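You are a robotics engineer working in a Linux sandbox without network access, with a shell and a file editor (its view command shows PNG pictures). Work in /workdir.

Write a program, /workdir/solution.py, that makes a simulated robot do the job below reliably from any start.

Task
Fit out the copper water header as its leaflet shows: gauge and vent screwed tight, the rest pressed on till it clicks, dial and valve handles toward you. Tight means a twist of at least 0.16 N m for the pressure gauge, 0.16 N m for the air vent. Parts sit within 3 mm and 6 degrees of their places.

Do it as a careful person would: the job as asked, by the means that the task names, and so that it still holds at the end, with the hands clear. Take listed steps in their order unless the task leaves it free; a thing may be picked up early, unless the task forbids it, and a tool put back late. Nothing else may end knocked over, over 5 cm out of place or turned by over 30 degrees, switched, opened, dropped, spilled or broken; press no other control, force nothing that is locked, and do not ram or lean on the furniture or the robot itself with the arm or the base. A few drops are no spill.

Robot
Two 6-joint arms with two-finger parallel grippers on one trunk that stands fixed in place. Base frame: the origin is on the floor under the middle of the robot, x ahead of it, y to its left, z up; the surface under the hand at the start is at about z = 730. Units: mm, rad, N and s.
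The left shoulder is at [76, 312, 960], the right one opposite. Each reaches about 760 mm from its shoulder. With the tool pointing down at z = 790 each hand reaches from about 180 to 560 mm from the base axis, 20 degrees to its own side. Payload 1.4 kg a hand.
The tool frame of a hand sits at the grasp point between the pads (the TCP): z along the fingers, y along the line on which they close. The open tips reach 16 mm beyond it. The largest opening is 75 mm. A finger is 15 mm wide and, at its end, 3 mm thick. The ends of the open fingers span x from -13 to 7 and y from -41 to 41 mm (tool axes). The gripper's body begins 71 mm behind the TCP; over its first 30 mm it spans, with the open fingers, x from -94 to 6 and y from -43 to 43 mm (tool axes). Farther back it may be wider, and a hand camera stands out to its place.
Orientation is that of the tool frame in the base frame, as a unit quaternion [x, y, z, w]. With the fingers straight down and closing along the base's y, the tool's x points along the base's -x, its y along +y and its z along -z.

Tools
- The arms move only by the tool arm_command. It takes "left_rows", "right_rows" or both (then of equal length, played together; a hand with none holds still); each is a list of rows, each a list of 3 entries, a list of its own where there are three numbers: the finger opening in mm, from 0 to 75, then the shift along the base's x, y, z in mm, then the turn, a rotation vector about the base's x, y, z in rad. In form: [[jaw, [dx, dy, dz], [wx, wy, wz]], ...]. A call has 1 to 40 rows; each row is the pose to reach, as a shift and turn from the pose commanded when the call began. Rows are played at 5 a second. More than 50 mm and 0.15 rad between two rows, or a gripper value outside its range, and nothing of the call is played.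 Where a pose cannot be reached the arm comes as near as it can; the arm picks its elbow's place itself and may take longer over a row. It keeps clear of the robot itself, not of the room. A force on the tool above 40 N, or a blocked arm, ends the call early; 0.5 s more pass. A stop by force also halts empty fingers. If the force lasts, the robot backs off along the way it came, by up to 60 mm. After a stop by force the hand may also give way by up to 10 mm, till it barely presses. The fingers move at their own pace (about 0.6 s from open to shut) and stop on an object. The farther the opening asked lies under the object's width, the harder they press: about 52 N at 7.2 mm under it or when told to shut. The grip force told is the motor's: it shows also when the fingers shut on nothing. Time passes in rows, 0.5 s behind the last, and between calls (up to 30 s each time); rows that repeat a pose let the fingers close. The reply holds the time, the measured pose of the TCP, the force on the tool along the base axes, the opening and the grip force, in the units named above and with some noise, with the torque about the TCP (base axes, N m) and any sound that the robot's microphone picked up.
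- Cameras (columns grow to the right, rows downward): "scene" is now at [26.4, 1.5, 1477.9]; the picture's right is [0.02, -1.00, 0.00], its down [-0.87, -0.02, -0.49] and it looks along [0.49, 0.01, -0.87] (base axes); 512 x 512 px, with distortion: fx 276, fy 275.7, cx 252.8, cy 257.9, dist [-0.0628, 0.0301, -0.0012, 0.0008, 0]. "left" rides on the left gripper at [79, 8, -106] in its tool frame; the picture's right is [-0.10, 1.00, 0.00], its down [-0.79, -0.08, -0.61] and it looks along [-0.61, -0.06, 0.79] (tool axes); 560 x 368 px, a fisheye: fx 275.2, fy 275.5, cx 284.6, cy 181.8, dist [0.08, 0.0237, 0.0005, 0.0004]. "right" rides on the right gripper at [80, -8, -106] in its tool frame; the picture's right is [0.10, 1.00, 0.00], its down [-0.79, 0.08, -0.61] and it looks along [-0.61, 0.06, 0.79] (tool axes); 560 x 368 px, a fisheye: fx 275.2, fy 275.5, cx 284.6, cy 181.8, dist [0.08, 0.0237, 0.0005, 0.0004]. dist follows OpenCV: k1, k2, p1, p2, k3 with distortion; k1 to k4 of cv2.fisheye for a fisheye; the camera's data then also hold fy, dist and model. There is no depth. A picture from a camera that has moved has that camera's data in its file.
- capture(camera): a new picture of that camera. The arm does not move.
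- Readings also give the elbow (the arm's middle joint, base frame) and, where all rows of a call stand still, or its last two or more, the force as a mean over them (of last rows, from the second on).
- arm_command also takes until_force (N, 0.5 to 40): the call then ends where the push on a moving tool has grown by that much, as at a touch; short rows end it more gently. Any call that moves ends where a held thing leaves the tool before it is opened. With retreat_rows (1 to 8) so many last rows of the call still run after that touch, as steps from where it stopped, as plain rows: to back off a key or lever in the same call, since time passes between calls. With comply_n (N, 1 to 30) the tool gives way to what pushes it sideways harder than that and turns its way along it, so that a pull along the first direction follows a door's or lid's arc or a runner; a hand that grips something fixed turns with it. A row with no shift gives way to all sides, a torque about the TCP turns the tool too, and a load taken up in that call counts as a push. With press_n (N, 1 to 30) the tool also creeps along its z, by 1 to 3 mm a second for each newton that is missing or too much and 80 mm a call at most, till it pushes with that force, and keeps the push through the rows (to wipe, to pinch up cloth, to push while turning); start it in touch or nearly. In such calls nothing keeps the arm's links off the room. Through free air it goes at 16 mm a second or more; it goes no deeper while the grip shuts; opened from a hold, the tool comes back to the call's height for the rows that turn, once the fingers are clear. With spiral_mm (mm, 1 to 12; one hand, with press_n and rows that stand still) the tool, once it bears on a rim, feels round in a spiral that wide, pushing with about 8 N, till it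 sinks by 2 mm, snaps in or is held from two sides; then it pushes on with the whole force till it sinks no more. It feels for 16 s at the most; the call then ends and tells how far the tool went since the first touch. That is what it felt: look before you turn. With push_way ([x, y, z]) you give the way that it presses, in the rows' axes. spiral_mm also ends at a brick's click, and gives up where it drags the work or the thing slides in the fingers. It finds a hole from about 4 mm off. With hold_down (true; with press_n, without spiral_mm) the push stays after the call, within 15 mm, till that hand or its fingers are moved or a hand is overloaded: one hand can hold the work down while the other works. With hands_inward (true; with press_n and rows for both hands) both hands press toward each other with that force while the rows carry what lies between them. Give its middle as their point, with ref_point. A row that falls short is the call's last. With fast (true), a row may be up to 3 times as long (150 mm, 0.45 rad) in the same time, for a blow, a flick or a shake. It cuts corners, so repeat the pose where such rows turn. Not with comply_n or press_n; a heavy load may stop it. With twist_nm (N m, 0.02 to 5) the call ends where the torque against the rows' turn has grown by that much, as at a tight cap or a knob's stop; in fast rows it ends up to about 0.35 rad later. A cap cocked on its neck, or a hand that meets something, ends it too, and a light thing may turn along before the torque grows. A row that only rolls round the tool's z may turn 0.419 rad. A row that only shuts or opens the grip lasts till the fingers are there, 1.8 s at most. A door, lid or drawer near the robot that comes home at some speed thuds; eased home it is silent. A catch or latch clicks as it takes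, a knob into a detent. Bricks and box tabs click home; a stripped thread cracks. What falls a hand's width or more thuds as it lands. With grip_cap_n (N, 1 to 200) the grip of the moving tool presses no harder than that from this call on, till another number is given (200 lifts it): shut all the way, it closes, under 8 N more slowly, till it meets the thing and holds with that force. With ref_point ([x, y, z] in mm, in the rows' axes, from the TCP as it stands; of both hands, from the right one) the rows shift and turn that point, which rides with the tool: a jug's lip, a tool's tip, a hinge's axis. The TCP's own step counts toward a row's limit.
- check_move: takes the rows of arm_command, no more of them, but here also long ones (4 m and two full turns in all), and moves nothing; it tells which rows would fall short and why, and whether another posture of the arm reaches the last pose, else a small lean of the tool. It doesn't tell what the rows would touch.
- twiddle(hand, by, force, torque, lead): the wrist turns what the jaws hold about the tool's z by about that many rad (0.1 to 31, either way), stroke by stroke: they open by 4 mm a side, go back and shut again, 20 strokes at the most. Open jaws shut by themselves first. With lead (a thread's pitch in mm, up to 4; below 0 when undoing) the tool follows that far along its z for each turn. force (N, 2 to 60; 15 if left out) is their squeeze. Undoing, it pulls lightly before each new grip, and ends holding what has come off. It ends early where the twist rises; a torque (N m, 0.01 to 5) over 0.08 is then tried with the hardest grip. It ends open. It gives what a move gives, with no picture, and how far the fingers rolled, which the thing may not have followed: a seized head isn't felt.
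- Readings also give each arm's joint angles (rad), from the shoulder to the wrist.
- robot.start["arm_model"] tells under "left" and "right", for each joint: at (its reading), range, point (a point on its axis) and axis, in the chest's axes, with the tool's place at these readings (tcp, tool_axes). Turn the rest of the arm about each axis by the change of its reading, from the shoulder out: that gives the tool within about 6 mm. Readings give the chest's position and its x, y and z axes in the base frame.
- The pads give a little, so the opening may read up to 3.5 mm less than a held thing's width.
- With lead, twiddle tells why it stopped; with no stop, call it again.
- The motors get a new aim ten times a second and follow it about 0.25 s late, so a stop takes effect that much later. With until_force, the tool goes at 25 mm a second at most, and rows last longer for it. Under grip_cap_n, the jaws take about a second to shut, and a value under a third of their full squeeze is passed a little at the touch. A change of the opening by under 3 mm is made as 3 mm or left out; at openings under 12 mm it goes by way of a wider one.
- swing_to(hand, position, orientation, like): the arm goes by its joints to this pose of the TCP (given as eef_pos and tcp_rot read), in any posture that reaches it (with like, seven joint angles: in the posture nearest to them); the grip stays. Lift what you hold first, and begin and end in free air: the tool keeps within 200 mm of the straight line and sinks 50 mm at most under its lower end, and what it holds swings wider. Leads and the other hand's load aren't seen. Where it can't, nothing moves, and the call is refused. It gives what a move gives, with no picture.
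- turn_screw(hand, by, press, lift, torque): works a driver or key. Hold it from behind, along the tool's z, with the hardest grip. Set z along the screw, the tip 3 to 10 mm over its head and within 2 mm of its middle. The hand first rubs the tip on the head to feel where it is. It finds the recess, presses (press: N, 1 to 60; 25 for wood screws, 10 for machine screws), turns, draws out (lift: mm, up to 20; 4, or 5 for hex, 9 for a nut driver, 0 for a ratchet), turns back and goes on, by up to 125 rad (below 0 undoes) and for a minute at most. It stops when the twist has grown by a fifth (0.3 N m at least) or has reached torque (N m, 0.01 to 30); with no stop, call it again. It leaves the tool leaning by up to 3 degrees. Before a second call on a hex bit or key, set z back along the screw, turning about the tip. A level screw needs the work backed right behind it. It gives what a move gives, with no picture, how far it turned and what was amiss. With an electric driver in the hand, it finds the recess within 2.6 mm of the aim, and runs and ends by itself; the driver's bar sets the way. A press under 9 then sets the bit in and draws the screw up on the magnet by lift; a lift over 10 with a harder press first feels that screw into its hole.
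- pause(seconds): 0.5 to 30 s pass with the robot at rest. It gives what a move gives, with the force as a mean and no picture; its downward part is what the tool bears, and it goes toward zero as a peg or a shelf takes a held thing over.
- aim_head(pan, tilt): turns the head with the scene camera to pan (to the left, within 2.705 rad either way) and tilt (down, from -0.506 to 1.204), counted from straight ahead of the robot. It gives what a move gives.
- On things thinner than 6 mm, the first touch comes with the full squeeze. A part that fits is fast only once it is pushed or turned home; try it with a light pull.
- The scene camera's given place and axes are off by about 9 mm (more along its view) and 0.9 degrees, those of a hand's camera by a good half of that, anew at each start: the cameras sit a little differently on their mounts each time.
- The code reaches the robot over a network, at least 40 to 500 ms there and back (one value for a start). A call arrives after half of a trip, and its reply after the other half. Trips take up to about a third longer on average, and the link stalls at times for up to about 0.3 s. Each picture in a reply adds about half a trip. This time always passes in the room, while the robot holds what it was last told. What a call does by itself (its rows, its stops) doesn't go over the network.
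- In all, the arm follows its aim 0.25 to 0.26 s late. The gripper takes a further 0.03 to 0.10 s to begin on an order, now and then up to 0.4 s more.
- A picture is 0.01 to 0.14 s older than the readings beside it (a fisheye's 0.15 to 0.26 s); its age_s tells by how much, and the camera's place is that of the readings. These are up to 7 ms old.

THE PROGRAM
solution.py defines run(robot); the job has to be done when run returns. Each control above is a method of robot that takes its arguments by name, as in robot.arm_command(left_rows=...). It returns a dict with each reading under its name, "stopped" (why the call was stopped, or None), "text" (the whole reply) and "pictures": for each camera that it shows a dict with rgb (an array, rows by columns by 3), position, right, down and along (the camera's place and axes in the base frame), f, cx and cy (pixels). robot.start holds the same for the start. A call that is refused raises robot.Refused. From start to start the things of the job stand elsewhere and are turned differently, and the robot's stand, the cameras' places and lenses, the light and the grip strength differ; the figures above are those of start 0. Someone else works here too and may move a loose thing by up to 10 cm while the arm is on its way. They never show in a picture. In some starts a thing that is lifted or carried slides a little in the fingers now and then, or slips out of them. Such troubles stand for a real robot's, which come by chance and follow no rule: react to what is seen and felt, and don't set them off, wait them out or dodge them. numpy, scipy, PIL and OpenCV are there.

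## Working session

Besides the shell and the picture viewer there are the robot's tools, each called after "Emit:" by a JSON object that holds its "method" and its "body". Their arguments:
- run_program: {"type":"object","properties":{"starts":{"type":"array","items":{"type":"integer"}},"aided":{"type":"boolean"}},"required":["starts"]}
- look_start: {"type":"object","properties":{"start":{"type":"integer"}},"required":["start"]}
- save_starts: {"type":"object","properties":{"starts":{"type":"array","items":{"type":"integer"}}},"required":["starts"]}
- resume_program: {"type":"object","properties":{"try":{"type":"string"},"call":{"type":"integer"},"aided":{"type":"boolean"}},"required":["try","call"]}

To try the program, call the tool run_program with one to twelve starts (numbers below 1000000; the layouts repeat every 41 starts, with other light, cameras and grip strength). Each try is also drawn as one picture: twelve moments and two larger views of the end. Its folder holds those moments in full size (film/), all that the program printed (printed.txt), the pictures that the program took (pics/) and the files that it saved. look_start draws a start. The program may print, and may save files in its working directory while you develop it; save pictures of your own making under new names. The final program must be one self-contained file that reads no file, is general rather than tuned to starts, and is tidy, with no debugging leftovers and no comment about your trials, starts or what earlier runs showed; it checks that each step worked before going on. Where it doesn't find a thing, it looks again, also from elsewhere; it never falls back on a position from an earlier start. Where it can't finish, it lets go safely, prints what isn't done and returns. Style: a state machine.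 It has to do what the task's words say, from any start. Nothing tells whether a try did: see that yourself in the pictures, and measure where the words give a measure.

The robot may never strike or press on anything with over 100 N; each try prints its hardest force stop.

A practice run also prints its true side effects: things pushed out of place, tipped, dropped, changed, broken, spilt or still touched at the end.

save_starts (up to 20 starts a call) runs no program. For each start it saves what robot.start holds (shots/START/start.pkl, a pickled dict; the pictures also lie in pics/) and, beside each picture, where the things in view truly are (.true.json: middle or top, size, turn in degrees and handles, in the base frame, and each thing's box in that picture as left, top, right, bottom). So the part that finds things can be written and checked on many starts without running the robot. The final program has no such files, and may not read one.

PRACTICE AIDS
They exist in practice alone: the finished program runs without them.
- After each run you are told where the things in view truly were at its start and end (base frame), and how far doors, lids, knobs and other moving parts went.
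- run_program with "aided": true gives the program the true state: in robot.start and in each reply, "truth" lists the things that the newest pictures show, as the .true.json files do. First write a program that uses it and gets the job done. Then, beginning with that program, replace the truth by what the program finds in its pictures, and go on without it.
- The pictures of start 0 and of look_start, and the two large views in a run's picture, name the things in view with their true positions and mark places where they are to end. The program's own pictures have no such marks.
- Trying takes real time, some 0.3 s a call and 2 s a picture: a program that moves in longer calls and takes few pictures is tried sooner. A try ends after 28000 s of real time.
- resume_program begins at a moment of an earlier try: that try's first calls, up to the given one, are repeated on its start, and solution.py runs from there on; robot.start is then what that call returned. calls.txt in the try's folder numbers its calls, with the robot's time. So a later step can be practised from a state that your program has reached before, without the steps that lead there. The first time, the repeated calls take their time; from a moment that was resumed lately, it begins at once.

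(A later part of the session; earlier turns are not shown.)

```bash
cd /workdir && cat src/h_grasps.py && sed -n 95,200p src/b_shapes.py
```

```text
# --------------------------------------------------------------------------
# Grasps, and the hand-overs by way of the bench that bring a part to its place.
# --------------------------------------------------------------------------

PLAY = 13.0  # mm by which the fingers open wider than the part
# Where the usual way to close in on a part fails: with less play, or askew, so that the fingers swing the part round.
SHIFTS = [(7, 0)] + [(play, side * skew * DEG) for play, skew in ((17, 11), (24, 23), (38, 38)) for side in (1, -1)]


def circle(count):
    return np.arange(count) * 2 * np.pi / count


def lying(height, roll=0.0):
    """A part on its side, with its axis along x at this height."""
    return pose([0, 0, height]) @ spin(EY, np.pi / 2) @ spin(EZ, roll)


class Kind:
    """A kind of part: its shape, how it rests, and the tool's poses in its frame that hold it.

    A hold is (frame, azimuths, width, pad): the pad's point (x, z) goes to the frame's origin, and the
    fingers close across the frame's z.  Plain holds serve for all; makeshifts only fetch a part.
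    The entry is how far above its place the part first meets what takes it.  Lookalikes leave its bulk where it is."""

    def __init__(self, name, shape, length, entry, rests, holds, makeshifts):
        self.name, self.shape, self.entry = name, shape, entry
        self.threaded, self.round = name in ("vent", "gauge"), name in ("vent", "cap", "pipe")
        self.twins = spin(EZ, circle(32 if self.round else 1))
        self.middle, self.reversal = np.array([0, 0, length / 2]), pose([0, 0, length]) @ spin(EX, np.pi)
        self.rests = np.array([pose(-apply(T, self.middle) * [1, 1, 0]) @ T for T in [np.eye(4)] + rests])
        bulk = pose([0, 0, 51], frame_along(EX, EZ)) if name == "gauge" else pose(self.middle)
        spins, flips = grid(circle(1 if self.round else 18), circle(2))
        self.lookalikes = bulk @ spin(EZ, spins) @ spin(EX, flips) @ inv(bulk)
        points, found = shape.surface(1.5)[0].astype(np.float32), []
        for plain, group in ((True, holds), (False, makeshifts)):
            for frame, azimuths, width, (x, z) in group:
                for G in frame @ tool_axes(*grid(azimuths, circle(48 if plain else 96))) @ pose([-x, 0, -z]):
                    contact = self._contact(apply(inv(G).astype(np.float32), points), width)
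                    if contact > (10 if plain else 6):
                        found.append((G, width, plain, 4 / contact + (0 if plain else 1 + max(z - 9, 0) / 2)))
        self.grasps, self.widths, self.plain, self.flaws = map(np.array, zip(*found))

    @staticmethod
    def _contact(points, width):
        """The length along which the pads bear on the part, or 0 if anything else is in their way."""
        x, y, z = points[:, 0], np.abs(points[:, 1]), points[:, 2]
        inset = np.minimum(np.minimum(FINGER_TIP - z, FINGER_FRONT - x), x - np.interp(z, FINGER_Z, FINGER_BACK))
        bearing = points[(inset > 0) & (y > width / 2 - 1.5) & (z > -12)]
        if len(bearing) < 6 or z.min() < -54 or (y[inset > -2] > width / 2 + 0.5).any():
            return 0.0
        return np.hypot(np.ptp(bearing[:, 0]), np.ptp(bearing[:, 2]))

    def load(self, grasp):
        """Balls in the tool's frame that cover the part."""
        points = apply(inv(grasp), self.shape.surface(8)[0])
        return np.column_stack([points, np.full(len(points), 0.5)])

    def awkwardness(self, grasps):
        """What it costs to set the part on with these grasps: the hand is to be steep and to see its foot and handle."""
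        lean = angle_between(grasps[:, :3, 2], -EZ)
        sight = angle_between(apply(grasps, CAMERA) - self.middle, EZ)
        costs = lean ** 2 / 2 + 6 * (lean > 49 * DEG) + 2.5 * np.maximum(45 * DEG - sight, 0)
        costs += (self.name == "valve") * 0.3 * heading(apply(grasps, CAMERA)) ** 2
        return np.where((sight > 24 * DEG) & (lean < 80 * DEG), costs, np.inf)

    def turned(self, rest, count):
        """A rest in so many headings, or in one if they are all alike."""
        return spin(EZ, circle(1 if self.round and abs(rest[2, 2]) > 0.9 else count)) @ rest


@lru_cache(None)
def kind_of(name):
    def at(height, axis=EZ):
        return pose([0, 0, height], frame_along(axis, EZ if axis is EX else EX))

    def inverted(length):
        return pose([0, 0, length]) @ spin(EY, np.pi)

    def by_ends(length):
        return pose([0, 0, length / 2]) @ spin(EX, np.pi / 2)

    deep, tip, shallow, edge = (-2.0, -2.0), (1.7, 8.5), (1.7, 10.5), (1.7, 12.0)
    one = [0.0]
    if name == "valve":
        return Kind(name, valve_shape(RED), 64, 21, [lying(13, 67.5 * DEG), lying(13, -67.5 * DEG), inverted(64)],
                    [(at(5), circle(16), 26, tip), (at(58.5), circle(16), 26, tip), (at(55), circle(16), 26, deep)],
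                    [(at(z), circle(32), 26, pad) for z in (4, 60) for pad in (shallow, edge)]
                    + [(by_ends(64), one, 64, pad) for pad in (tip, (1.7, 14.0), (1.7, 18.0))])
    if name == "cap":
        return Kind(name, cap_shape(), 30, 21, [lying(13), inverted(30)], [(at(z), one, 26, tip) for z in (15, 19)],
                    [(at(z), one, 26, pad) for z in (15, 24) for pad in (tip, edge)]
                    + [(by_ends(30), one, 30, pad) for pad in (tip, edge)])
    if name == "pipe":
        return Kind(name, pipe_shape(RED), 90, 22, [lying(7.7)],
                    [(at(z), one, 15.5, pad) for z in (60, 76) for pad in (shallow, deep)],
                    [(at(z), one, 15.5, edge) for z in (15, 45, 75)])
    if name == "vent":
        return Kind(name, vent_shape(), 72, 10, [lying(16)], [(at(46), one, 31.8, pad) for pad in ((1.7, 6.0), deep)],
                    [(at(z), one, 31.8, pad) for z in (33, 54) for pad in (tip, shallow)]
                    + [(at(z), one, 20.5, pad) for z in (10, 14) for pad in (tip, shallow)])
    case, faces = pose([0, 0, 51], frame_along(EX, EZ)), [np.pi / 2, -np.pi / 2]
    return Kind(name, gauge_shape(), 75, 10, [lying(11), lying(11, np.pi)],
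                [(at(51), [0, np.pi], 47.8, pad) for pad in (shallow, (0.0, 5.0))] + [(at(57), faces, 22, (0.0, 2.0))],
                [(case, circle(32), 47.8, pad) for pad in (shallow, (1.7, 15.0), (1.7, 19.0))]
                + [(at(51), faces, 22, (1.7, z)) for z in (10, 25)]
                + [(at(z), circle(16), 20.5, pad) for z in (11, 16) for pad in (tip, shallow)])


def jaw_for(width, play=PLAY):
    """The opening with which the fingers pass over a part."""
    return min(width + play, OPEN)


def skewed(tools, skew, part_pose):
    """Tool poses turned about their fingertips, such that a lying part will swing or a standing one tip."""
    axes = unit(np.cross(tools[..., :3, 1], EZ)) if abs(part_pose[2, 2]) > 0.9 else EZ
    tips = pose(apply(tools, [1.7, 0, 8.5]))
    return tips @ pose(R=turn(skew * axes)) @ inv(tips) @ tools


def tool_costs(arm, room, T, jaw, lift=30, slack=0.0):
    """What it costs to stand at the tool poses T and to rise from them by lift; inf where it can't be done."""
    costs = np.full(len(T), np.inf)
    lowest = apply(T, [[85, 0, -116], [-78, 0, -80]])[..., 2].min(-1)
    k = np.flatnonzero((T[:, 2, 2] < 0.2 + slack / 20) & (np.abs(T[:, 2, 1]) < 0.6) & (lowest > BENCH_Z + 23 - slack))
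    (q, ok), (high, ok_high) = arm.solve(T[k]), arm.solve(raised(T[k], lift))
    ok = np.minimum(ok, ok_high) + slack / 100
    good = (ok > 0.025) & (np.abs(q - high).max(-1) < 1)
    k, q, high, ok = k[good], q[good], high[good], ok[good]
    for some in np.array_split(np.arange(len(k)), len(k) // 1500 + 1) if len(k) else ():
        gap = room.clearance(arm, q[some], jaw) + slack
        near = (gap > 0.5) & (T[k[some], 0, 3] < 400)
        gap[near] = np.minimum(gap[near], 10 * (body_gap(arm.side, high[some[near]], jaw) + slack))
        costs[k[some]] = np.where(gap > 0.5, 4 / (np.abs(gap) + 0.5) + 0.05 / ok[some], np.inf)
    return costs + 4 * np.abs(T[:, 2, 1])


def hold_costs(arm, room, kind, poses, grasps, jaws, lift=30, slack=0.0, skew=0.0):
    """For the part at each pose and each grasp: the cost, and the tool's pose (a round part offers many)."""
    T = (poses[:, None] @ kind.twins)[:, :, None] @ grasps
    T, costs = skewed(T, skew, poses[0]) if skew else T, np.full(T.shape[:3], np.inf)
    for jaw in set(jaws):
        k = jaws == jaw
        costs[:, :, k] = tool_costs(arm, room, T[:, :, k].reshape(-1, 4, 4), jaw, lift, slack).reshape(-1, T.shape[1], k.sum())
    best = costs.argmin(1)
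    return costs.min(1), np.take_along_axis(T, best[:, None, :, None, None], 1)[:, 0]


def kind_costs(arm, room, kind, poses, chosen, lift=30, play=PLAY, skew=0.0):
    """hold_costs for some of the kind's own grasps, with their flaws."""
    jaws = np.array([jaw_for(width, play) for width in kind.widths[chosen]])
    costs, tools = hold_costs(arm, room, kind, poses, kind.grasps[chosen], jaws, lift, 0, skew)
    return costs + kind.flaws[chosen] + 2 * (play != PLAY) + 8 * abs(skew), tools


class Route:
    """The carries that bring a part to its place, by way of rests on the bench where need be.

    With no place to go to yet (an errand), the part has to be put down on a steady rest."""

    def __init__(self, arms, room, kind, place, spots, errand=False):
        self.arms, self.room, self.kind, self.place, self.spots, self.errand = arms, room, kind, place, spots, errand
        rests = np.vstack([kind.turned(rest, 16) for rest in kind.rests if rest[2, 2] > -0.9])
        self.rests = (pose(spots)[:, None] @ rests).reshape(-1, 4, 4)
        upright = self.rests[:, 2, 2] > 0.9
        self.tolls = 1.5 + 1.0 * (kind.round & ~upright)
        self.shaky = upright & (kind.name not in ("valve", "cap"))
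        self.table = {side: np.full((len(self.rests), len(kind.grasps)), np.nan, np.float32) for side in arms}
        awkward = np.where(kind.plain, kind.awkwardness(kind.grasps), np.inf)
        usable, self.finals, self.levels, self.tried = np.isfinite(awkward), {}, [], []
        for side, arm in arms.items():
            self.finals[side] = awkward.copy()
            self.finals[side][usable] += kind_costs(arm, room, kind, place[None], usable, kind.entry + 24)[0][0]

    def _costs(self, side, rows, columns):
        """The table of each rest's cost for each grasp, worked out as far as it is asked for."""
        rows, columns, table = np.flatnonzero(rows), np.flatnonzero(columns), self.table[side]
        unknown = np.isnan(table[np.ix_(rows, columns)])
        rows, columns = rows[unknown.any(1)], columns[unknown.any(0)]
        count = min(len(rows), len(rows) * len(columns) * len(self.kind.twins) // 40000 + 1)
        for some in np.array_split(rows, count) if len(rows) else ():
            table[np.ix_(some, columns)] = kind_costs(self.arms[side], self.room, self.kind, self.rests[some], columns)[0]
        return np.nan_to_num(table, nan=np.inf, posinf=np.inf)

    def _remaining(self, depth):
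        """For each rest, the cost of going on from it with at most so many more put-downs."""
        while len(self.levels) <= depth:
            ahead = dict(self.finals)
            for side in self.arms if self.levels else ():
                onward = self._costs(side, np.isfinite(self.levels[-1]), self.kind.plain) + self.levels[-1][:, None]
                ahead[side] = np.minimum(ahead[side], onward.min(0))
            self.levels.append(self.tolls + np.min(
                [(self._costs(s, self.tolls > 0, np.isfinite(ahead[s])) + ahead[s]).min(1) for s in self.arms], 0))
        return np.where(self.errand & self.shaky, np.inf, self.levels[depth])

    def first(self, picks):
        """Given each arm's cost of each grasp: the best route's cost, and the arm and grasp that begin it."""
        totals = {side: picks[side] + (np.inf if self.errand else self.finals[side]) for side in self.arms}
        for depth in range(3 if len(self.rests) else 0):
            if min(t.min() for t in totals.values()) < (5, 9, np.inf)[depth]:
                break
            left = self._remaining(depth)
            for side in self.arms:
                onward = self._costs(side, np.isfinite(left), np.isfinite(picks[side])) + left[:, None]
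                totals[side] = np.minimum(totals[side], picks[side] + onward.min(0))
        side = min(totals, key=lambda s: totals[s].min())
        return totals[side].min(), side, totals[side].argmin()

    def goal(self, side, grasp, jaw, may_set_on):
        """Where the part, as it is held now, goes next: its pose there, and whether that is its place."""
        def costs_at(poses, lift=30):
            costs, tools = hold_costs(self.arms[side], self.room, self.kind, poses, grasp[None], np.array([jaw]), lift, 2)
            return costs[:, 0], tools[:, 0] @ inv(grasp)

        def balked(poses):
            """What it costs to come back to where the part couldn't be put down."""
            return sum(25 * (np.linalg.norm(apply(poses, self.kind.middle) - point, axis=1) < 45) for point in self.tried)

        options = []
        if may_set_on and not self.errand:
            costs, poses = costs_at(self.place[None], self.kind.entry + 24)
            options.append((costs[0] + self.kind.awkwardness(grasp[None])[0], poses[0], True))
        if len(self.rests) and (self.levels or not options or not np.isfinite(options[0][0])):
            costs, poses = costs_at(self.rests)
            costs = costs + balked(poses) + np.minimum(self._remaining(max(len(self.levels) - 1, 0)), 30 + 9 * self.shaky)
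            options.append((costs.min(), poses[costs.argmin()], False))
            # If it fits no rest, it is laid down as flat as the hand can bring it.
            T = tool_axes(*grid(circle(12), np.arange(-30, 91, 15) * DEG)) @ inv(grasp)
            T = pose(-apply(T, self.kind.middle) * [1, 1, 0]) @ T
            T = pose(np.outer(-apply(T, self.kind.shape.surface(4)[0])[..., 2].min(1), EZ)) @ T
            T = (pose(self.spots)[:, None] @ T).reshape(-1, 4, 4)
            height = apply(T, self.kind.middle)[:, 2] - BENCH_Z
            costs = tool_costs(self.arms[side], self.room, T @ grasp, jaw) + balked(T) + height + 40
            options.append((costs.min(), T[costs.argmin()], False))
        cost, goal, final = min(options, key=lambda option: option[0], default=(np.inf, None, False))
        return (goal, final) if np.isfinite(cost) else (None, False)


def turning_tool(centre, azimuth, lean):
    """The tool with which a threaded part is turned, its pads at centre."""
    return pose(centre) @ tool_axes(azimuth, lean) @ pose([0, 0, -2])


def stroke_range(arm, room, centre, jaw):
    """The cost, the tool's lean and its first and last azimuth for the best clockwise strokes round an upright axis."""
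    azimuths, best = heading(centre - shoulder(arm.side)) + np.arange(120, -121, -4) * DEG, (np.inf, 0, 0, 0)
    for lean in np.arange(0, 57, 7) * DEG:
        q, ok = arm.solve(turning_tool(centre, azimuths, lean))
        ok = np.minimum(ok, arm.solve(turning_tool(centre + 8 * EZ, azimuths, lean))[1])
        good = np.concatenate([[0], (ok > 0.06) & (room.clearance(arm, q, jaw) > 4), [0]])
        for first, end in np.flatnonzero(np.diff(good)).reshape(-1, 2):
            span = azimuths[first] - azimuths[end - 1]
            if span > 91 * DEG:
                wanted = (184 if span > 183 * DEG else 92) * DEG
                middle = (azimuths[first] + azimuths[end - 1]) / 2
                best = min(best, (np.pi / wanted + 3 * lean - 0.3 * span, lean, middle + wanted / 2, middle - wanted / 2))
    return best


def pushing_tools(point, tilts, rolls=(0,)):
    """Tool poses in which the lowest corner of the shut fingertips is at a point."""
    T = tool_axes(*grid(circle(36), tilts * DEG, rolls))
    return pose(point) @ T @ pose([1.5 - FINGER_FRONT, 0, -FINGER_TIP])


def pushing_costs(arm, room, tools, slack=0.0):
    """The shut fingers push best with a slight lean, so that their wedge stands upright."""
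    return tool_costs(arm, room, tools, 0, 30, slack) + 3 * np.abs(tools[:, 2, 0] + 0.3)


def shoves(room, part):
    """The ways to push a part by an end or a flank that run it into nothing: the gain, the start and the travel."""
    points, middle = apply(part.pose, part.shape.surface(5)[0]), apply(part.pose, part.kind.middle)
    middle[2] = points[:, 2].min() + np.clip(middle[2] - points[:, 2].min() - 6, 4, 9)
    sides, slants = heading(part.pose[:3, 2]) + circle(4), np.arange(-32, 33, 16) * DEG
    for side, slant, length in zip(*grid(sides, slants, [28, 48])):
        out, travel = turn(side * EZ) @ EX, turn((side + slant) * EZ) @ EX * -length
        shifts = np.outer(np.linspace(0, 1 - 9 / length, 5), travel)
        gaps = room.gaps(points + shifts[:, None], 0.0)
        reach = np.min([np.abs(np.linalg.norm((middle + shifts - shoulder(s))[:, :2], axis=1) - 400) for s in SIGN], 0)
        ease = gaps.mean(1) - 0.1 * reach + np.minimum(room.inset(middle + shifts) - 60, 0)
        if gaps.min() > min(gaps[0].min(), 0) - 2:
            yield ease[-1] - ease[0], middle + out * (((points - middle) @ out).max() + 13), travel

    def cast(self, eye, rays):
        slope = rays @ self.planes[:, :3].T
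        t = -(self.planes[:, :3] @ eye + self.planes[:, 3]) / np.where(np.abs(slope) < 1e-9, 1e-9, slope)
        near = np.where(slope <= -1e-9, t, -np.inf).max(1)
        far = np.where(slope > -1e-9, t, np.inf).min(1)
        return np.where((near < far) & (near > 0), near, np.inf), np.full(len(rays), self.material)

    def outline(self, eye, step):
        points, tangents = [], []
        for a, b in self.edges:
            n = max(1, int(np.linalg.norm(b - a) / step))
            points.append(a + (b - a) * ((np.arange(n) + 0.5) / n)[:, None])
            tangents.append(np.tile(unit(b - a), (n, 1)))
        return np.vstack(points), np.vstack(tangents)

    def distance(self, points):
        planes = self.planes.astype(points.dtype)
        return (points @ planes[:, :3].T + planes[:, 3]).max(-1)

    def surface(self, step):
        points, normals, rng = [], [], np.random.default_rng(0)
        for (a, b, c), normal in zip(*self.faces):
            n = max(1, round(np.linalg.norm(np.cross(b - a, c - a)) / 2 / step ** 2))
            points.append(rng.dirichlet([1, 1, 1], n) @ np.array([a, b, c]))
            normals.append(np.tile(normal, (n, 1)))
        points = np.vstack(points)
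        return points, np.vstack(normals), np.full(len(points), self.material)


def box(x, y, z, material):
    return Block(np.stack(grid(x, y, z), 1), material)


def rounded_box(x, y, z, r, material):
    """A box whose edges are cut back by r."""
    inner = [(lo + r, hi - r) for lo, hi in (x, y, z)]
    return Block(np.vstack([np.stack(grid(*inner[:i], side, *inner[i + 1:]), 1)
                            for i, side in enumerate((x, y, z))]), material)


def hexagon(z0, z1, flats, material):
    a, z = grid(np.arange(6) * 60 * DEG, (z0, z1))
    r = flats / np.sqrt(3)
    return Block(np.stack([r * np.cos(a), r * np.sin(a), z], 1), material)


class Shape:
    """A rigid union of cones and blocks."""

    def __init__(self, solids):
        self.solids = solids
        self.centres = np.array([s.centre for s in solids])
        self.radii = np.array([s.radius for s in solids])
        self.centre = (self.centres.min(0) + self.centres.max(0)) / 2
        self.radius = (np.linalg.norm(self.centres - self.centre, axis=1) + self.radii).max()
        self._surfaces = {}

    def distance(self, points):
        return np.min([s.distance(points) for s in self.solids], 0)

    def surface(self, step):
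        """Points on the outside, about step apart, with their normals and materials."""
        if step not in self._surfaces:
            p, n, m = (np.concatenate(a) for a in zip(*(s.surface(step) for s in self.solids)))
            outside = self.distance(p + 1.5 * n) > 0
            self._surfaces[step] = p[outside], n[outside], m[outside]
        return self._surfaces[step]

    def outline(self, eye, step):
        return tuple(np.vstack(a) for a in zip(*(s.outline(eye, step) for s in self.solids)))


class Thing:
    """A shape at a pose, with the covariance of that pose about the shape's centre."""

    def __init__(self, shape, T, spread=None):
        self.shape, self.pose, self.spread = shape, T, spread

    @property
    def centre(self):
        return apply(self.pose, self.shape.centre)


def cast(scene, eye, rays):
    """Depth, material and index of the first of the scene's things that each ray meets."""
    depth = np.full(len(rays), np.inf)
    material, index = np.full(len(rays), -1), np.full(len(rays), -1)

    def pointing_at(centre, radius, e, d):
        reach = (centre - e) @ (centre - e) - radius ** 2
        return np.flatnonzero(d @ (centre - e) > np.sqrt(reach)) if reach > 0 else np.arange(len(d))

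    for i, thing in enumerate(scene):
        some = pointing_at(thing.centre, thing.shape.radius, eye, rays)
        if not len(some):
            continue
        e, d = apply(inv(thing.pose), eye), rays[some] @ thing.pose[:3, :3]
        for solid in thing.shape.solids:
            few = pointing_at(solid.centre, solid.radius, e, d)
            if len(few):
                t, m = solid.cast(e, d[few])
                nearer = t < depth[some[few]]
                at = some[few[nearer]]
                depth[at], material[at], index[at] = t[nearer], m[nearer], i
    return depth, material, index
```

```bash
cd /workdir && cat src/i_hands.py
```

```text
# --------------------------------------------------------------------------
# A hand: its moves, its grip and its camera.
# --------------------------------------------------------------------------

PARKED = np.array([-1.65, -0.1, 1.75, 1.3, np.pi / 2, 0.0])
NO_LOAD = np.empty((0, 4))
TOUCH, BUMP, PRESS_LIMIT = 7.0, 11.0, 33.0  # N upward on the tool
FLEX = 0.35  # mm that the reading sinks beyond the tool for each N


class Trouble(Exception):
    """A step didn't work out; the text tells how."""


class Hand:
    """Poses here are true ones, as far as the arm's geometry is known, unless they are called readings.

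    The aim is the reading at which the arm would be free of strain."""

    def __init__(self, robot, side):
        self.robot, self.side, self.arm = robot, side, Arm(side)
        self.q = self.part = self.grasp = self.taken = None
        self.clicked, self.sure = False, 0.0
        self.read(robot.start)
        self.aim, self.jaw = self.reading, min(self.width, OPEN)
        mount = inv(self.reading) @ stated_pose(robot.start["pictures"][side])
        self.fingers = Thing(finger_shape(self.width), inv(mount), spread_of(4.5, 0.4 * DEG))

    def read(self, reply):
        side, before = self.side, self.q
        axes = forward(side, np.delete(reply[side + "_joint angles"], 2))[:3, :3]
        self.reading = pose(reply[side + "_eef_pos"], axes)
        self.q = inverse(side, self.reading)[0]
        self.width = reply[side + "_grip_width"]
        self.force, self.moment = np.array(reply[side + "_force"]), np.array(reply[side + "_moment"])
        self.clicked |= any(sound in str(reply.get("heard")) for sound in ("snap", "click"))
        if before is not None:
            self.arm.moved(np.abs(self.q - before).max())

    @property
    def tool(self):
        return self.arm.tool(self.q)

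    @property
    def level(self):
        """The height that the tool would read if it bore no load."""
        return self.reading[2, 3] + FLEX * self.force[2]

    @property
    def mount(self):
        return inv(self.fingers.pose)

    @property
    def held(self):
        """The pose of the part in the fingers."""
        return self.tool @ inv(self.grasp)

    @property
    def load(self):
        return self.part.kind.load(self.grasp) if self.part else NO_LOAD

    # ---- rows

    def play(self, readings, **options):
        """Sends the aim through these readings; tells whether it got to the last one without a stop."""
        readings = np.vstack([line(a, b, 46, 0.14) for a, b in zip([self.aim, *readings], readings)])
        while len(readings):
            moves = difference(readings[:40], self.aim, self.aim[:3, 3])
            count = max(1, int(np.cumprod(np.linalg.norm(moves[:, 3:], axis=1) < 2.6).sum()))
            rows = [[float(self.jaw), m[:3].tolist(), m[3:].tolist()] for m in moves[:count]]
            reply = self.robot.arm_command(**{self.side + "_rows": rows}, **options)
            self.read(reply)
            self.aim, readings = readings[count - 1], readings[count:]
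            stopped = reply["stopped"] or any("out of reach" in key for key in reply)
            if stopped:
                strain = lag(self.side, self.q, self.reading[:3, 3], self.force, self.moment)
                self.aim = forward(self.side, self.q - strain)
            if self.part and self.jaw == 0 and self.width < 6:
                part, self.part = self.part, None
                part.pose = self.held
                part.lose()
                raise Trouble("the %s slipped out of the fingers" % part.name)
            if stopped:
                return False
        return True

    def run(self, readings):
        if not self.play(np.array(readings)):
            raise Trouble("the %s hand was stopped" % self.side)

    def readings_for(self, poses):
        q, room = self.arm.solve(poses)
        if room.min() < -0.01:
            raise Trouble("a pose is out of the %s arm's reach" % self.side)
        return forward(self.side, q)

    def grip(self, jaw):
        self.jaw = jaw
        self.play(np.array([self.aim] * 2))

    # ---- moves through free air

    def glide(self, goal, step=12.0):
        """Goes straight to a pose, so many mm a row."""
        self.aim = self.reading
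        self.run(self.readings_for(np.array([*line(self.tool, goal, step, step / 200), goal])))
        if abs(self.force[2]) > BUMP:
            raise Trouble("the %s hand met something" % self.side)

    def settle(self, goal, tolerance, step=12.0):
        """Glides on, against the joints' friction, till the readings put the tool at the goal."""
        for _ in range(5):
            self.glide(goal, step)
            miss = goal[:3, 3] - self.tool[:3, 3]
            if np.linalg.norm(miss * [1, 1, 0.7]) < tolerance:
                break

    def travel(self, room, goal, jaw=None):
        """Goes to a posture, or a pose, by a free way, and sets the opening on it."""
        q = goal if goal.ndim == 1 else inverse(self.side, self.readings_for(goal))[0]
        jaw = self.jaw if jaw is None else jaw
        opening = self.width if self.part else max(jaw, self.jaw)
        for margin in (18, 9, 4):
            corners = plan_path(self.arm, room, self.q, q, opening, self.load, margin)
            if corners:
                break
        else:
            raise Trouble("no free way was found for the %s arm" % self.side)
        legs = [between(self.side, a, b, 22 if self.part else 36) for a, b in zip([self.q] + corners, corners)]
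        self.jaw, self.aim = jaw, self.reading
        self.run(forward(self.side, np.vstack(legs + [q] * 2)))

    def way_out(self, room, start, jaw):
        """The best straight way, up to 45 mm long, on which the open fingers leave a pose or come to it."""
        back, front, steps = -start[:3, 2], start[:3, 0], np.array([7, 15, 28, 45])
        ways = unit(np.array([back + EZ, back, EZ, back + front, EZ + front / 2, EZ - front / 2]))
        q, ok = self.arm.solve(pose(ways[:, None] * steps[:, None]) @ start)
        gaps = np.minimum.accumulate(np.where(ok > 0.01, room.clearance(self.arm, q, jaw), -99), 1)[:, 2:]
        way, length = np.unravel_index(np.argmax(np.minimum(gaps, 3) + [0, 1.5]), gaps.shape)
        return ways[way] * steps[2 + length]

    def headroom(self, room):
        """How far the hand itself can sink."""
        q, ok = self.arm.solve(pose(np.outer(-np.arange(2, 300, 2), EZ)) @ self.tool)
        return 2 * np.cumprod((ok > 0) & (room.clearance(self.arm, q, self.width) > 1)).sum()

    # ---- moves in touch with something

    def push(self, move, centre=None):
        """Moves the aim by a [shift, turn], wherever the tool has got to."""
        centre = self.aim[:3, 3] if centre is None else centre + self.reading[:3, 3] - self.tool[:3, 3]
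        self.run([nudge(move[:3], move[3:], centre) @ self.aim] * 2)

    def relax(self):
        self.play(np.array([*line(self.aim, self.reading, 8, 0.05), self.reading]))

    def sink(self, depth, step=4.0, touch=np.inf):
        """Lowers the tool on its plumb line by a depth, or till it bears a force; tells whether it bears that."""
        start, count = self.tool, max(1, int(np.ceil(depth / step)))
        for _ in range(count):
            if self.force[2] > touch or self.clicked:
                return True
            drift = difference(start, self.tool, self.tool[:3, 3])
            self.push(np.array([*np.clip(0.8 * drift[:2], -1.2, 1.2), -depth / count, *(0.5 * drift[3:])]))
        return self.force[2] > touch or self.clicked

    def dither(self, radius):
        """Rubs the tool round in a widening spiral and comes back to its middle."""
        share = np.sqrt(np.arange(1, 25) / 24)
        shifts = radius * share[:, None] * (turn(np.outer(6 * np.pi * share, EZ)) @ EX)
        self.run([*(pose(shifts) @ self.aim), self.aim])

    def bear_down(self, plumb, point, force):
        """Pushes straight down at a point with this force, while the tool keeps to a reading's plumb line.

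        The wrist is far softer than the arm: a mere shift of the aim would push sideways too."""
        q = inverse(self.side, raised(plumb, self.level - FLEX * force - plumb[2, 3]))[0]
        strain = lag(self.side, q, point, force * EZ)
        aims = q - strain * np.array([[1, 1, 1, share, share, share] for share in np.linspace(1, 0, 9)])
        free = (np.minimum(aims - JOINT_LOW, JOINT_HIGH - aims).min(1) > 0.03) & (body_gap(self.side, aims, 30) > 8)
        aim = forward(self.side, aims[free.argmax() if free.any() else -1])
        return self.play(np.array([*line(self.aim, aim, 12, 0.06), aim]))

    def press(self, point, way):
        """Pushes down at a point, harder and harder, till something clicks or the tool has gone a way."""
        plumb, point = self.reading, point + self.reading[:3, 3] - self.tool[:3, 3]
        floor, force = self.level - way, 6.0
        for _ in range(18):
            force = min(max(self.force[2] + 2.5, force + 1.5), PRESS_LIMIT)
            if self.clicked or self.level < floor or not self.bear_down(plumb, point, force):
                break
        for force in (max(self.force[2] / 2, 4), 3, 0):
            self.bear_down(plumb, point, force)
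        return self.clicked

    def stroke(self, poses, torque=None):
        """Runs through the poses of a stroke; tells whether it ended before the torque had grown by so much."""
        readings = self.readings_for(poses)[[*range(len(poses)), -1]]
        if torque:
            return self.play(readings, twist_nm=torque)
        self.run(readings)
        return True

    # ---- the camera

    def view(self):
        """A new picture at the pose that the readings give it; open fingers tell how the camera sits."""
        view = View(self.robot.capture(camera=self.side)["pictures"][self.side], np.eye(4))
        fingers = self.fingers
        fingers.shape = finger_shape(round(self.width, 1))
        if not self.part and self.width > 55 and fingers.spread[0, 0] > 0.02:
            reaches = (24, 16, 10, 6, 3, 2, 2) if fingers.spread[0, 0] > 4 else (3, 2)
            fingers.spread = refine([view], [fingers], [fingers], reaches)[0] + spread_of(0.1, 0.03 * DEG)
        view.pose, view.spread, view.pivot = self.tool @ self.mount, self.arm.doubt(self.q), fingers.pose[:3, 3]
        view.riders = [Thing(fingers.shape, fingers.pose)]
        if self.part:
            view.riders.append(Thing(self.part.shape, fingers.pose @ inv(self.grasp)))
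        return view
```

```bash
cd /workdir && cat rec.py dev.py t/bench.py t/bv.py t/calls.py; ls runs | tail -30; du -sh runs
```

```text
# ======== dev only ========
import pickle, os, time, sys, traceback
np.set_printoptions(precision=2, suppress=True, linewidth=170)
def snapshot(W):
    return dict(parts=[{k:list(v) if isinstance(v,list) else v for k,v in p.__dict__.items() if k not in ('shape','kind','base')} for p in W.parts],
                hands={s:dict(arm=(h.arm.error.copy(),h.arm.spread.copy()),fingers=(h.fingers.pose,h.fingers.spread),part=h.part and W.parts.index(h.part),
                              rest={k:v for k,v in h.__dict__.items() if k not in('robot','arm','fingers','part')}) for s,h in W.hands.items()},
                side=W.hand.side,header=W.header and W.header.pose, leaflet=W.leaflet and W.leaflet.pose)
def restore(W,S):
    for p,d in zip(W.parts,S['parts']): p.__dict__.update(d);p.goes=p.__dict__.pop('presses',p.goes)
    for s,h in W.hands.items():
        d=S['hands'][s];h.arm.error,h.arm.spread=(a.copy() for a in d['arm']);h.fingers.pose,h.fingers.spread=d['fingers'];h.part=None if d['part'] is None else W.parts[d['part']];h.__dict__.update(d['rest'])
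    W.fixed=W.fixed[:1];W.hand=W.hands[S.get('side','left')]
    if S['header'] is not None:
        W.header,W.leaflet=Thing(HEADER,S['header'],FIRM),Thing(LEAFLET,S['leaflet']);W.fixed+=[W.header,Thing(TIMBER,S['header']),W.leaflet]
def job_state(J):
    def enc(v):
        if isinstance(v,Part): return ('PART',J.world.parts.index(v))
        if isinstance(v,Hand): return ('HAND',v.side)
        if isinstance(v,list): return [enc(a) for a in v]
        if type(v).__name__=='State': return ('STATE',v.name)
        if isinstance(v,Route): return ('ROUTE',v.spots,v.errand)
        return v
    return {k:enc(v) for k,v in J.__dict__.items() if k not in('world','views')}
def job_restore(J,d):
    def dec(v):
        if isinstance(v,tuple) and v and isinstance(v[0],str) and v[0] in('PART','HAND','STATE'): return J.world.parts[v[1]] if v[0]=='PART' else J.world.hands[v[1]] if v[0]=='HAND' else State[v[1]]
        if isinstance(v,list): return [dec(a) for a in v]
        return v
    J.__dict__.update({k:dec(v) for k,v in d.items() if k!='hand'})
    if d.get('hand'): J.world.hand=dec(d['hand'])
    if isinstance(J.route,tuple): W=J.world;J.route=Route({s:h.arm for s,h in W.hands.items()},W.room(J.part),J.part.kind,W.place(J.part),*J.route[1:])
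def read_log(path):
    out=[]
    with open(path,'rb') as f:
        while True:
            try: out.append(pickle.load(f))
            except Exception: return out
class Rec:
    def __init__(s,robot):
        s.r=robot;s.start=robot.start;s.Refused=robot.Refused;s.n=0;s.f=open('rec.pkl','wb');s.W=None;s.last=robot.start;s.t0=time.time();s.truth={};s.pics=0;s.label='ORIENT'
    def put(s,**k): pickle.dump(dict(n=s.n,**k),s.f);s.f.flush()
    def __getattr__(s,name):
        def call(**k):
            before=snapshot(s.W) if name=='capture' and s.W else None
            r=getattr(s.r,name)(**k);s.n+=1;d=dict(r);d.pop('arm_model',None)
            if name=='capture':
                s.pics+=1;d['pictures']={c:dict(p,rgb=cv2.imencode('.png',p['rgb'])[1]) for c,p in r['pictures'].items()}
                s.truth=r.get('truth')
            else: s.last=r
            s.put(call=name,args=k,reply=d,before=before);return r
        return call
def mark(J,label,quiet=False):
    R=J.world.robot;R.put(mark=label,world=snapshot(J.world),job=job_state(J),times=(R.last.get('time_s',0),time.time()-R.t0,time.process_time(),R.pics))
    if not quiet: print('[%d] %s t=%.0f real=%.0f cpu=%.0f pics=%d'%(R.n,label,R.last.get('time_s',0),time.time()-R.t0,time.process_time(),R.pics),flush=True)
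_look=Workplace.look
def _look_logged(W,hand,*a,**k):
    v=_look(W,hand,*a,**k)
    if isinstance(W.robot,Rec): W.robot.put(view=v.pose,side=hand.side,sure=v.sure,world=snapshot(W),caller=sys._getframe(1).f_code.co_name)
    return v
Workplace.look=_look_logged
def begin(robot,resume=None):
    """resume = (run, call) picks up the last mark made at that call"""
    R=Rec(robot)
    if resume:
        resume=min(resume,key=lambda r:abs(float(open('/workdir/runs/%s/calls.txt'%r[0]).readlines()[r[1]-1].split()[1])-robot.start['time_s']));print('resume',resume,robot.start['time_s'])
        L=read_log('/workdir/runs/%s/rec.pkl'%resume[0]);m=[e for e in L if 'mark' in e and e['n']==resume[1]][0]
        first=L[0]['start'];R.start=first;J=Job(R);restore(J.world,m['world']);job_restore(J,m['job']);R.n=m['n'];R.label=m['mark']
    else: J=Job(R)
    R.put(start={k:v for k,v in R.start.items() if k!='arm_model'});R.W=J.world
    return J
def deg(d): return np.concatenate([d[:3],d[3:]/DEG])
"""dev loader: executes the src files into this namespace"""
import glob as _g, pickle, time, sys, os, json
for _f in sorted(_g.glob(''+os.environ.get('SRC','/workdir/src')+'/*.py')): exec(compile(open(_f).read(),_f,'exec'))
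np.set_printoptions(precision=2,suppress=True,linewidth=170)
def qof(r,h): return np.delete(np.array(r[h+'_joint angles']),2)
def Tof(r,h): return pose(r[h+'_eef_pos'],Rotation.from_quat(r[h+'_tcp_rot']).as_matrix())
def load(run):
    return pickle.load(open(_g.glob(f'/workdir/runs/{run}*')[0]+'/log.pkl','rb'))
def start_truth(s):
    T={}
    for c in ['scene','left','right']:
        for t in json.load(open(f'/workdir/shots/{s%41}/pics/000_{c}.true.json'))['things']: T[(t['name'],tuple(t['centre']))]=t
    return list(T.values())
def header_from_truth(tr):
    d={t['name']:np.array(t['centre']) for t in tr}
    u=unit(d['orange pipe']-d['blue pipe']); T=pose([*d['blue pipe'][:2],730])@spin(EZ,heading(u))
    return T@pose([95,-285,0])
"""bench.py out.pkl step RUN... : looks redone offline, errors against the truth"""
from lib import *
P=kit()
def errors(p,T,truth):
    ts=[t for t in truth if is_part(t) and t['name'] in p.name]
    if not ts or T is None: return None
    c=[(apply(T,[5,0,32] if p.kind.name=='valve' else [0,0,t['size'][2]/2])-np.array(t['centre']),t) for t in ts];e,t=min(c,key=lambda c:np.linalg.norm(c[0]))
    tl=angle_between(T[:3,2],EZ)/DEG;tl=min(tl,180-tl) if p.kind.name=='pipe' else tl;tt=min(t['tilt'],180-t['tilt']) if p.kind.name=='pipe' else t['tilt']
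    return np.array([*e,tl-tt,0 if p.kind.round else wrap(heading(T[:3,1])-t['yaw']*DEG)/DEG*(abs(T[2,1])<.8)])
def cases(run):
    st=int(rundir(run).split('start')[1]);L=reclog(run);H=header_from_truth(start_truth(st));taken=None
    for e in L:
        if 'mark' in e:
            state=e['mark'];cur=e['job']['part']
            if state=='PICK': taken=None
        if e.get('call')=='capture': cap=e
        if 'view' in e and cap['before']['header'] is not None:
            h=cap['before']['hands'][e['side']]
            if h['part'] is not None and taken is None: taken=h['rest']['taken']
            yield dict(run=run,n=e['n'],state=state,cur=cur and cur[1],cap=cap,caller=e.get('caller'),side=e['side'],taken=taken,H=H,L=L,old=e)
def redo(c,fresh=True):
    W=world_of(c['L'],c['cap']['before']);W.robot.p=pic_of(c['cap']);hand=W.hands[c['side']]
    for h in W.hands.values(): h.arm.error[:]=h.arm.error
    for p in W.parts:
        if p.pose is not None: p.pose=rigid(p.pose)
    if hand.part:
        hand.taken=rigid(c['taken']);hand.grasp=hand.taken if fresh else rigid(hand.grasp)
    part=W.parts[c['cur']] if c['cur'] is not None else None
    v=W.look(hand,part if c['caller'] in('follow','let_go') else None,c['caller'] in('press','straighten','start_thread'));return W,hand,part,v
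if __name__=='__main__':
    out=[];Workplace.find=lambda *a,**k:False
    for run in sys.argv[3:]:
        for c in list(cases(run))[::int(sys.argv[2])]:
            if c['state'] in('SURVEY','SEEK','INSPECT') or c['cur'] is None or not eval(os.environ.get('IF','1')): continue
            W,hand,part,v=redo(c);D=c['H']@inv(W.header.pose);e=errors(part,None if part.pose is None else D@part.pose,c['cap']['reply'].get('truth') or [])
            r=dict(run=run,n=c['n'],kind=part.kind.name,name=part.name,caller=c['caller'],held=bool(hand.part),seated=part.seated,vsure=v.sure,lost=part.pose is None,e=e,T=part.pose,eye=v.eye)
            r['sure']=hand.sure if hand.part else 0 if part.pose is None else support(v,W.scene(),part)[0];r['wide']=bool(hand.part) and not np.allclose(hand.taken,rigid(c['taken']))
            out.append(r)
    pickle.dump(out,open(sys.argv[1],'wb'))
"""bv.py RUN cols zoom half n... : redone looks, cropped round the part: raw + painted with overlay"""
from bench import *
Workplace.find=lambda *a,**k:False
_lose=Part.lose;Part.lose=lambda p:None
cols,sc,half=int(sys.argv[2]),int(sys.argv[3]),int(sys.argv[4]);ns=list(map(int,sys.argv[5:]));ims=[]
for c in cases(sys.argv[1]):
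    if c['n'] not in ns: continue
    W,hand,part,v=redo(c);rgb=W.robot.p['rgb'];scene=W.scene()+[part]*bool(hand.part);m=np.clip(v.pixels(part.centre).astype(int),half,v.lens.size-half)
    _,_,px,nr,lb=v.contour(scene,[part]);off,su=v.edges(px,nr,lb,2)
    print(c['n'],part.name,'agree',np.round(v.agreement(scene,part),2),'support',np.round(support(v,scene,part),2))
    for im in (rgb,paint(v.shares)):
        im=cv2.resize(im,None,fx=sc,fy=sc,interpolation=cv2.INTER_CUBIC);q=np.rint((px+.5)*sc-.5).astype(int)
        for (x,y),s in zip(q,su): im[y:y+2,x:x+2]=(0,255,0) if s>.25 else (255,0,255)
        im=np.ascontiguousarray(im[(m[1]-half)*sc:(m[1]+half)*sc,(m[0]-half)*sc:(m[0]+half)*sc][::-1,::-1]);cv2.putText(im,str(c['n']),(5,20),0,.7,(0,255,255),2);ims.append(im)
montage(ims,cols,'a',False)
"""calls.py RUN from to : calls with forces, looks with errors"""
from ev import *
side=None
for e in L:
    if 'mark' in e:
        state=e['mark'];cur=e['job']['part']
        if lo<=e['n']<=hi: print('--',state)
    if e.get('call')=='capture': truth=e['reply'].get('truth') or []
    if not lo<=e.get('n',-1)<=hi: continue
    if e.get('call')=='arm_command':
        a=e['args'];s='left' if 'left_rows' in a else 'right';r=e['reply'];rows=a[s+'_rows']
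        print(e['n'],'n%d j%d'%(len(rows),rows[-1][0]),np.array(rows[-1][1]).round(1),'%.0f°'%(np.linalg.norm(rows[-1][2])/DEG),'at',r[s+'_eef_pos'],'F',r[s+'_force'],'Mz',r[s+'_moment'][2],'w',r[s+'_grip_width'],r.get('heard') or '',r['stopped'] or '')
    if 'view' in e:
        S=e['world'];D=H@inv(S['header']);h=S['hands'][e['side']];s='%d   LOOK %s %.2f'%(e['n'],e.get('caller'),e['sure'])
        if cur:
            d=S['parts'][cur[1]];s+=(' held %.2f '%h['rest']['sure'] if h['part'] is not None else ' ')+(err(d,cur[1],truth,D) if d['pose'] is not None else 'LOST')
            s+=' true '+str([(apply(inv(H),t['centre']).round(0).tolist()) for t in truth if t['name'] in d['name']])
        print(s)
057_start281
058_start155
059_start263
060_start155
061_start287
061_start289
061_start290
061_start291
061_start293
061_start301
061_start302
061_start305
061_start307
061_start310
061_start312
061_start313
062_start291
063_start291
064_start329
064_start335
064_start338
064_start339
064_start344
064_start349
064_start357
064_start359
064_start360
064_start361
064_start366
064_start368
14G	runs
```

```bash
cd /workdir && cat lib.py | head -80; cat t/full.py t/drop.py; ls -la runs/064_start357 runs/061_start287 | head -40; df -h /workdir | tail -1
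```

```text
"""dev helpers"""
from dev import *
from PIL import Image
MOUNT0={h:pose([79.5,8*s,-106],Rotation.from_matrix(np.array([[-0.096*s,-0.787,-0.609],[0.9953,-0.076*s,-0.059*s],[0,-0.612,0.791]])).as_matrix()) for h,s in SIGN.items()}
MS=pickle.load(open('/workdir/fing.pkl','rb'))[1]
LF=pickle.load(open('/workdir/leaf.pkl','rb'))
def leaf(st,H): x0,a=LF[st%41];return H@pose([x0-6,0,0])@spin(EZ,a*DEG)@pose([97,0,0])
def hsv_shares(rgb):
    f=cv2.GaussianBlur(rgb,(0,0),0.7).astype(np.float32)/255
    hsv=cv2.cvtColor(f,cv2.COLOR_RGB2HSV);h,s,v=hsv[...,0],hsv[...,1],hsv[...,2]
    wood=(h>20)&(h<55)&(s>.15)&(s<.65)&(v>.35)
    m=np.median(f[wood],0) if wood.sum()>3000 else np.array([.7,.6,.42])
    g=np.array([.70,.60,.42])/m; f=np.clip(f*(g/g.mean()*g.mean()**.5).astype(np.float32),0,1)
    hsv=cv2.cvtColor(f,cv2.COLOR_RGB2HSV);h,s,v=hsv[...,0],hsv[...,1],hsv[...,2]
    S=np.zeros(rgb.shape[:2]+(MATERIALS,),np.float32)
    cu=(h>12)&(h<32)&(s>.52)&(v>.15); S[...,COPPER]=S[...,ORANGE]=cu
    S[...,BRASS]=(h>=35)&(h<55)&(s>.74)&(v>.25)
    S[...,RED]=((h<=12)|(h>340))&(s>.5)&(v>.15); S[...,BLUE]=(h>195)&(h<245)&(s>.45)&(v>.2)
    dark=(v<.3)&(s<.45)|(v<.12); S[...,BLACK]=dark*.7; S[...,BORE]=(v<.3)*.7;S[...,ROBOT]=dark*.3
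    S[...,WHITE]=S[...,PAPER]=S[...,DIAL]=(s<.2)&(v>.45)
    S[...,WOOD]=wood
    return cv2.GaussianBlur(S,(0,0),0.6)
class Cam(View):
    def __init__(s,p,T,spread=None,pivot=(0,0,0)): s.lens=Lens(p);s.pose=T;s.spread=spread;s.pivot=pivot;s.riders=[]
class RawView(Cam):
    def __init__(s,p,*a): super().__init__(p,*a); s.rgb=p['rgb'].astype(np.float32); s.mask=None; s.last=np.zeros(0),np.zeros(0)
    def edges(self,pixels,normals,labels,reach):
        if not len(pixels): return np.zeros(0),np.zeros(0)
        st=np.arange(-reach-2,reach+2.01,.25); line=pixels[:,None]+normals[:,None]*st[:,None]; tang=normals[:,::-1]*[1,-1]
        c=sum(cv2.remap(self.rgb,*(line+tang[:,None]*k).astype(np.float32).transpose(2,0,1).copy(),cv2.INTER_CUBIC,borderMode=cv2.BORDER_REPLICATE) for k in(-.7,0,.7))/3
        n=len(st); d=c[:,n//2+6:n//2+11].mean(1)-c[:,n//2-10:n//2-5].mean(1)
        pr=(c*unit(d)[:,None]).sum(-1); g=(pr[:,6:]-pr[:,:-6])[:,5:-5]; s2=st[8:-8]
        b=np.clip(np.argmax(g*np.exp(-.5*(s2/(1.5*reach))**2),1),1,len(s2)-2); r=np.arange(len(b))
        a0,a1,a2=g[r,b-1],g[r,b],g[r,b+1]; den=a0-2*a1+a2
        off=s2[b]+.25*np.clip(.5*(a0-a2)/np.where(den<-1e-6,den,-1e9),-1,1)
        thick=(labels[:,1]==labels[:,2])&(labels[:,3]==labels[:,4])
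        w=np.clip((a1-8)/25,0,1)*(b>1)*(b<len(s2)-2)*thick
        if self.mask is not None: q=pixels.astype(int); w=w*(self.mask[q[:,1],q[:,0]]==0)
        self.last=off,w
        return off,w
COL=dict(red=RED,blue=BLUE,white=WHITE,orange=ORANGE)
@lru_cache(None)
def shape_of(n):
    w=n.split()
    return valve_shape(COL[w[0]]) if w[1]=='valve' else pipe_shape(COL[w[0]]) if w[1]=='pipe' else dict(cap=cap_shape,vent=vent_shape,gauge=gauge_shape)[w[1]]()
def is_part(t): return t['name'].split()[-1] in('valve','pipe','cap','vent','gauge')
def part_poses(t):
    """the poses that fit a truth entry (yaw = heading of its local x)"""
    k=t['name'].split()[-1]; c=np.array(t['centre']); sz=np.array(t['size'])
    mid=[0,-5,32] if k=='valve' else [0,0,sz[2]/2]
    Fix=spin(EZ,-np.pi/2)   # my x (handle, dial) = its -y
    out=[]
    if t['tilt']==0: Rs=[spin(EZ,t['yaw']*DEG)]
    else:
        Rs=[]; zr=t['foot_top_z'][1]-t['foot_top_z'][0]
        ro=np.arange(0,360,1.)*DEG; R=spin(EY,t['tilt']*DEG)@spin(EZ,ro)
        ext=np.abs(R[:,2,:3])@sz; e=np.abs(ext-zr)
        for i in range(360):
            if e[i]<1.6 and e[i]<=e[i-1] and e[i]<e[(i+1)%360]: Rs.append(spin(EZ,t['yaw']*DEG-heading(R[i,:3,0]))@R[i])
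    return [pose(c)@R@pose(-np.array(mid))@Fix for R in Rs]
def montage(ims,cols,name='a',rot=True):
    ims=[i[::-1,::-1] if rot and i.shape[0]!=i.shape[1] else i for i in ims]
    w=max(i.shape[1] for i in ims);h=max(i.shape[0] for i in ims);M=np.zeros((h*((len(ims)+cols-1)//cols),w*cols,3),np.uint8)
    for k,i in enumerate(ims): M[k//cols*h:k//cols*h+i.shape[0],k%cols*w:k%cols*w+i.shape[1]]=i
    Image.fromarray(M).save(f'/workdir/v/{name}.png')
def overlay(rgb,view,scene,s=2,things=None,col=(0,255,0)):
    im=cv2.resize(rgb,None,fx=s,fy=s,interpolation=cv2.INTER_CUBIC)
    px=view.contour(scene,things or scene)[2]
    q=np.rint((px+.5)*s-.5).astype(int); im[q[:,1],q[:,0]]=col; im[q[:,1],q[:,0]+1]=col
    return im
PAL=np.array([[90,90,90],[190,160,110],[200,220,200],[120,0,160],[200,90,30],[230,200,0],[10,10,10],[255,0,0],[0,60,255],[255,255,255],[0,130,0]],np.float32)
def paint(S): return np.clip(S[...,:11].astype(np.float32)@PAL/255,0,255).astype(np.uint8)
exec(open('/workdir/rec.py').read())
class Fake:
    Refused=RuntimeError
    def __init__(s,start): s.start=start
    def capture(s,camera): return {'pictures':{camera:s.p}}
    def aim_head(s,**k): pass
def rundir(run): return sorted(glob.glob(f'/workdir/runs/{run}*'))[0] if not os.path.isdir(f'/workdir/runs/{run}') else f'/workdir/runs/{run}'
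import glob
def run(robot):
    J=begin(robot,RESUME);R=J.world.robot;state=State[R.label];line=''
    while state is not State.DONE:
        mark(J,state.name,True)
        try: new=J.step(state)
        except Exception: print('CRASH [%d]'%R.n,traceback.format_exc()[-900:]);break
        if new is State.RECOVER: print('  ^ [%d]'%R.n,J.part and J.part.name)
        if J.troubles>12 and new is State.RECOVER: print('too many troubles');break
        state=new
    mark(J,'END')
import builtins
LOG=open('log.txt','w')
def print(*a,**k): builtins.print('[%d]'%G['R'].n,*a,file=LOG,flush=True)
G={};_run=Hand.run
def _run_drop(h,readings):
    J=G['J'];rng=G['rng']
    if h.part and sys._getframe(2).f_code.co_name=='carry' and sys._getframe(2).f_locals.get('final') and G.get(h.part,0)<2:
        part=h.part;G[part]=G.get(part,0)+1;k=max(1,int(rng.uniform(.45,1)*(len(readings)-2)));_run(h,readings[:k])
        part.pose=h.held;h.part=None;h.jaw=min(h.width+25,OPEN);_run(h,[readings[k]]*4);part.lose()
        print('DROP',part.name,'at',apply(inv(J.world.header.pose),part.last).round(),'efforts before',part.efforts);G['worst'].append((part.efforts,G['R'].n));part.efforts=0;J.troubles=0;part.shunned=[]
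        raise Trouble('dropped')
    _run(h,readings)
Hand.run=_run_drop
def run(robot):
    J=begin(robot,RESUME);R=J.world.robot;state=State[R.label];G.update(J=J,R=R,rng=np.random.default_rng(int(abs(sum(robot.start['left_eef_pos']))*100)),worst=[]);shoves=0
    while state is not State.DONE:
        mark(J,state.name,True);shoves+=state is State.SHOVE
        try: new=J.step(state)
        except Exception: builtins.print('CRASH [%d]'%R.n,traceback.format_exc()[-900:]);break
        if J.troubles>25 and new is State.RECOVER: builtins.print('too many troubles');break
        state=new
    mark(J,'END',True);builtins.print('drops',len(G['worst']),'shoves',shoves,'worst',sorted(G['worst'])[-3:],'left',[(p.name,p.efforts,p.searches) for p in J.world.parts if not p.fitted])
runs/061_start287:
total 72732
drwxr-xr-x   4 agent agent     4096 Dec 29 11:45 .
drwxr-xr-x 170 agent agent     4096 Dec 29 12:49 ..
-rw-r--r--   1 agent agent    21341 Jan  1  1970 calls.txt
drwxr-xr-x   2 agent agent     4096 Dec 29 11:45 film
-rw-r--r--   1 agent agent  1329415 Jan  1  1970 film.png
drwxr-xr-x   2 agent agent    20480 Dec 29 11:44 pics
-rw-r--r--   1 agent agent       70 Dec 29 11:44 printed.txt
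-rw-r--r--   1 agent agent 72789996 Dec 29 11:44 rec.pkl
-rw-r--r--   1 agent agent   290244 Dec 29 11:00 solution.py

runs/064_start357:
total 242012
drwxr-xr-x   4 agent agent      4096 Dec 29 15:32 .
drwxr-xr-x 170 agent agent      4096 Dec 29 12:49 ..
-rw-r--r--   1 agent agent     54633 Jan  1  1970 calls.txt
drwxr-xr-x   2 agent agent      4096 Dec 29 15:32 film
-rw-r--r--   1 agent agent   1355404 Jan  1  1970 film.png
-rw-r--r--   1 agent agent      2125 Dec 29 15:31 log.txt
drwxr-xr-x   2 agent agent     49152 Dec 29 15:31 pics
-rw-r--r--   1 agent agent       175 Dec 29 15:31 printed.txt
-rw-r--r--   1 agent agent 246031861 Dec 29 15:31 rec.pkl
-rw-r--r--   1 agent agent    294581 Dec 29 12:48 solution.py
/dev/vda        252G   28G   54G  34% /
```

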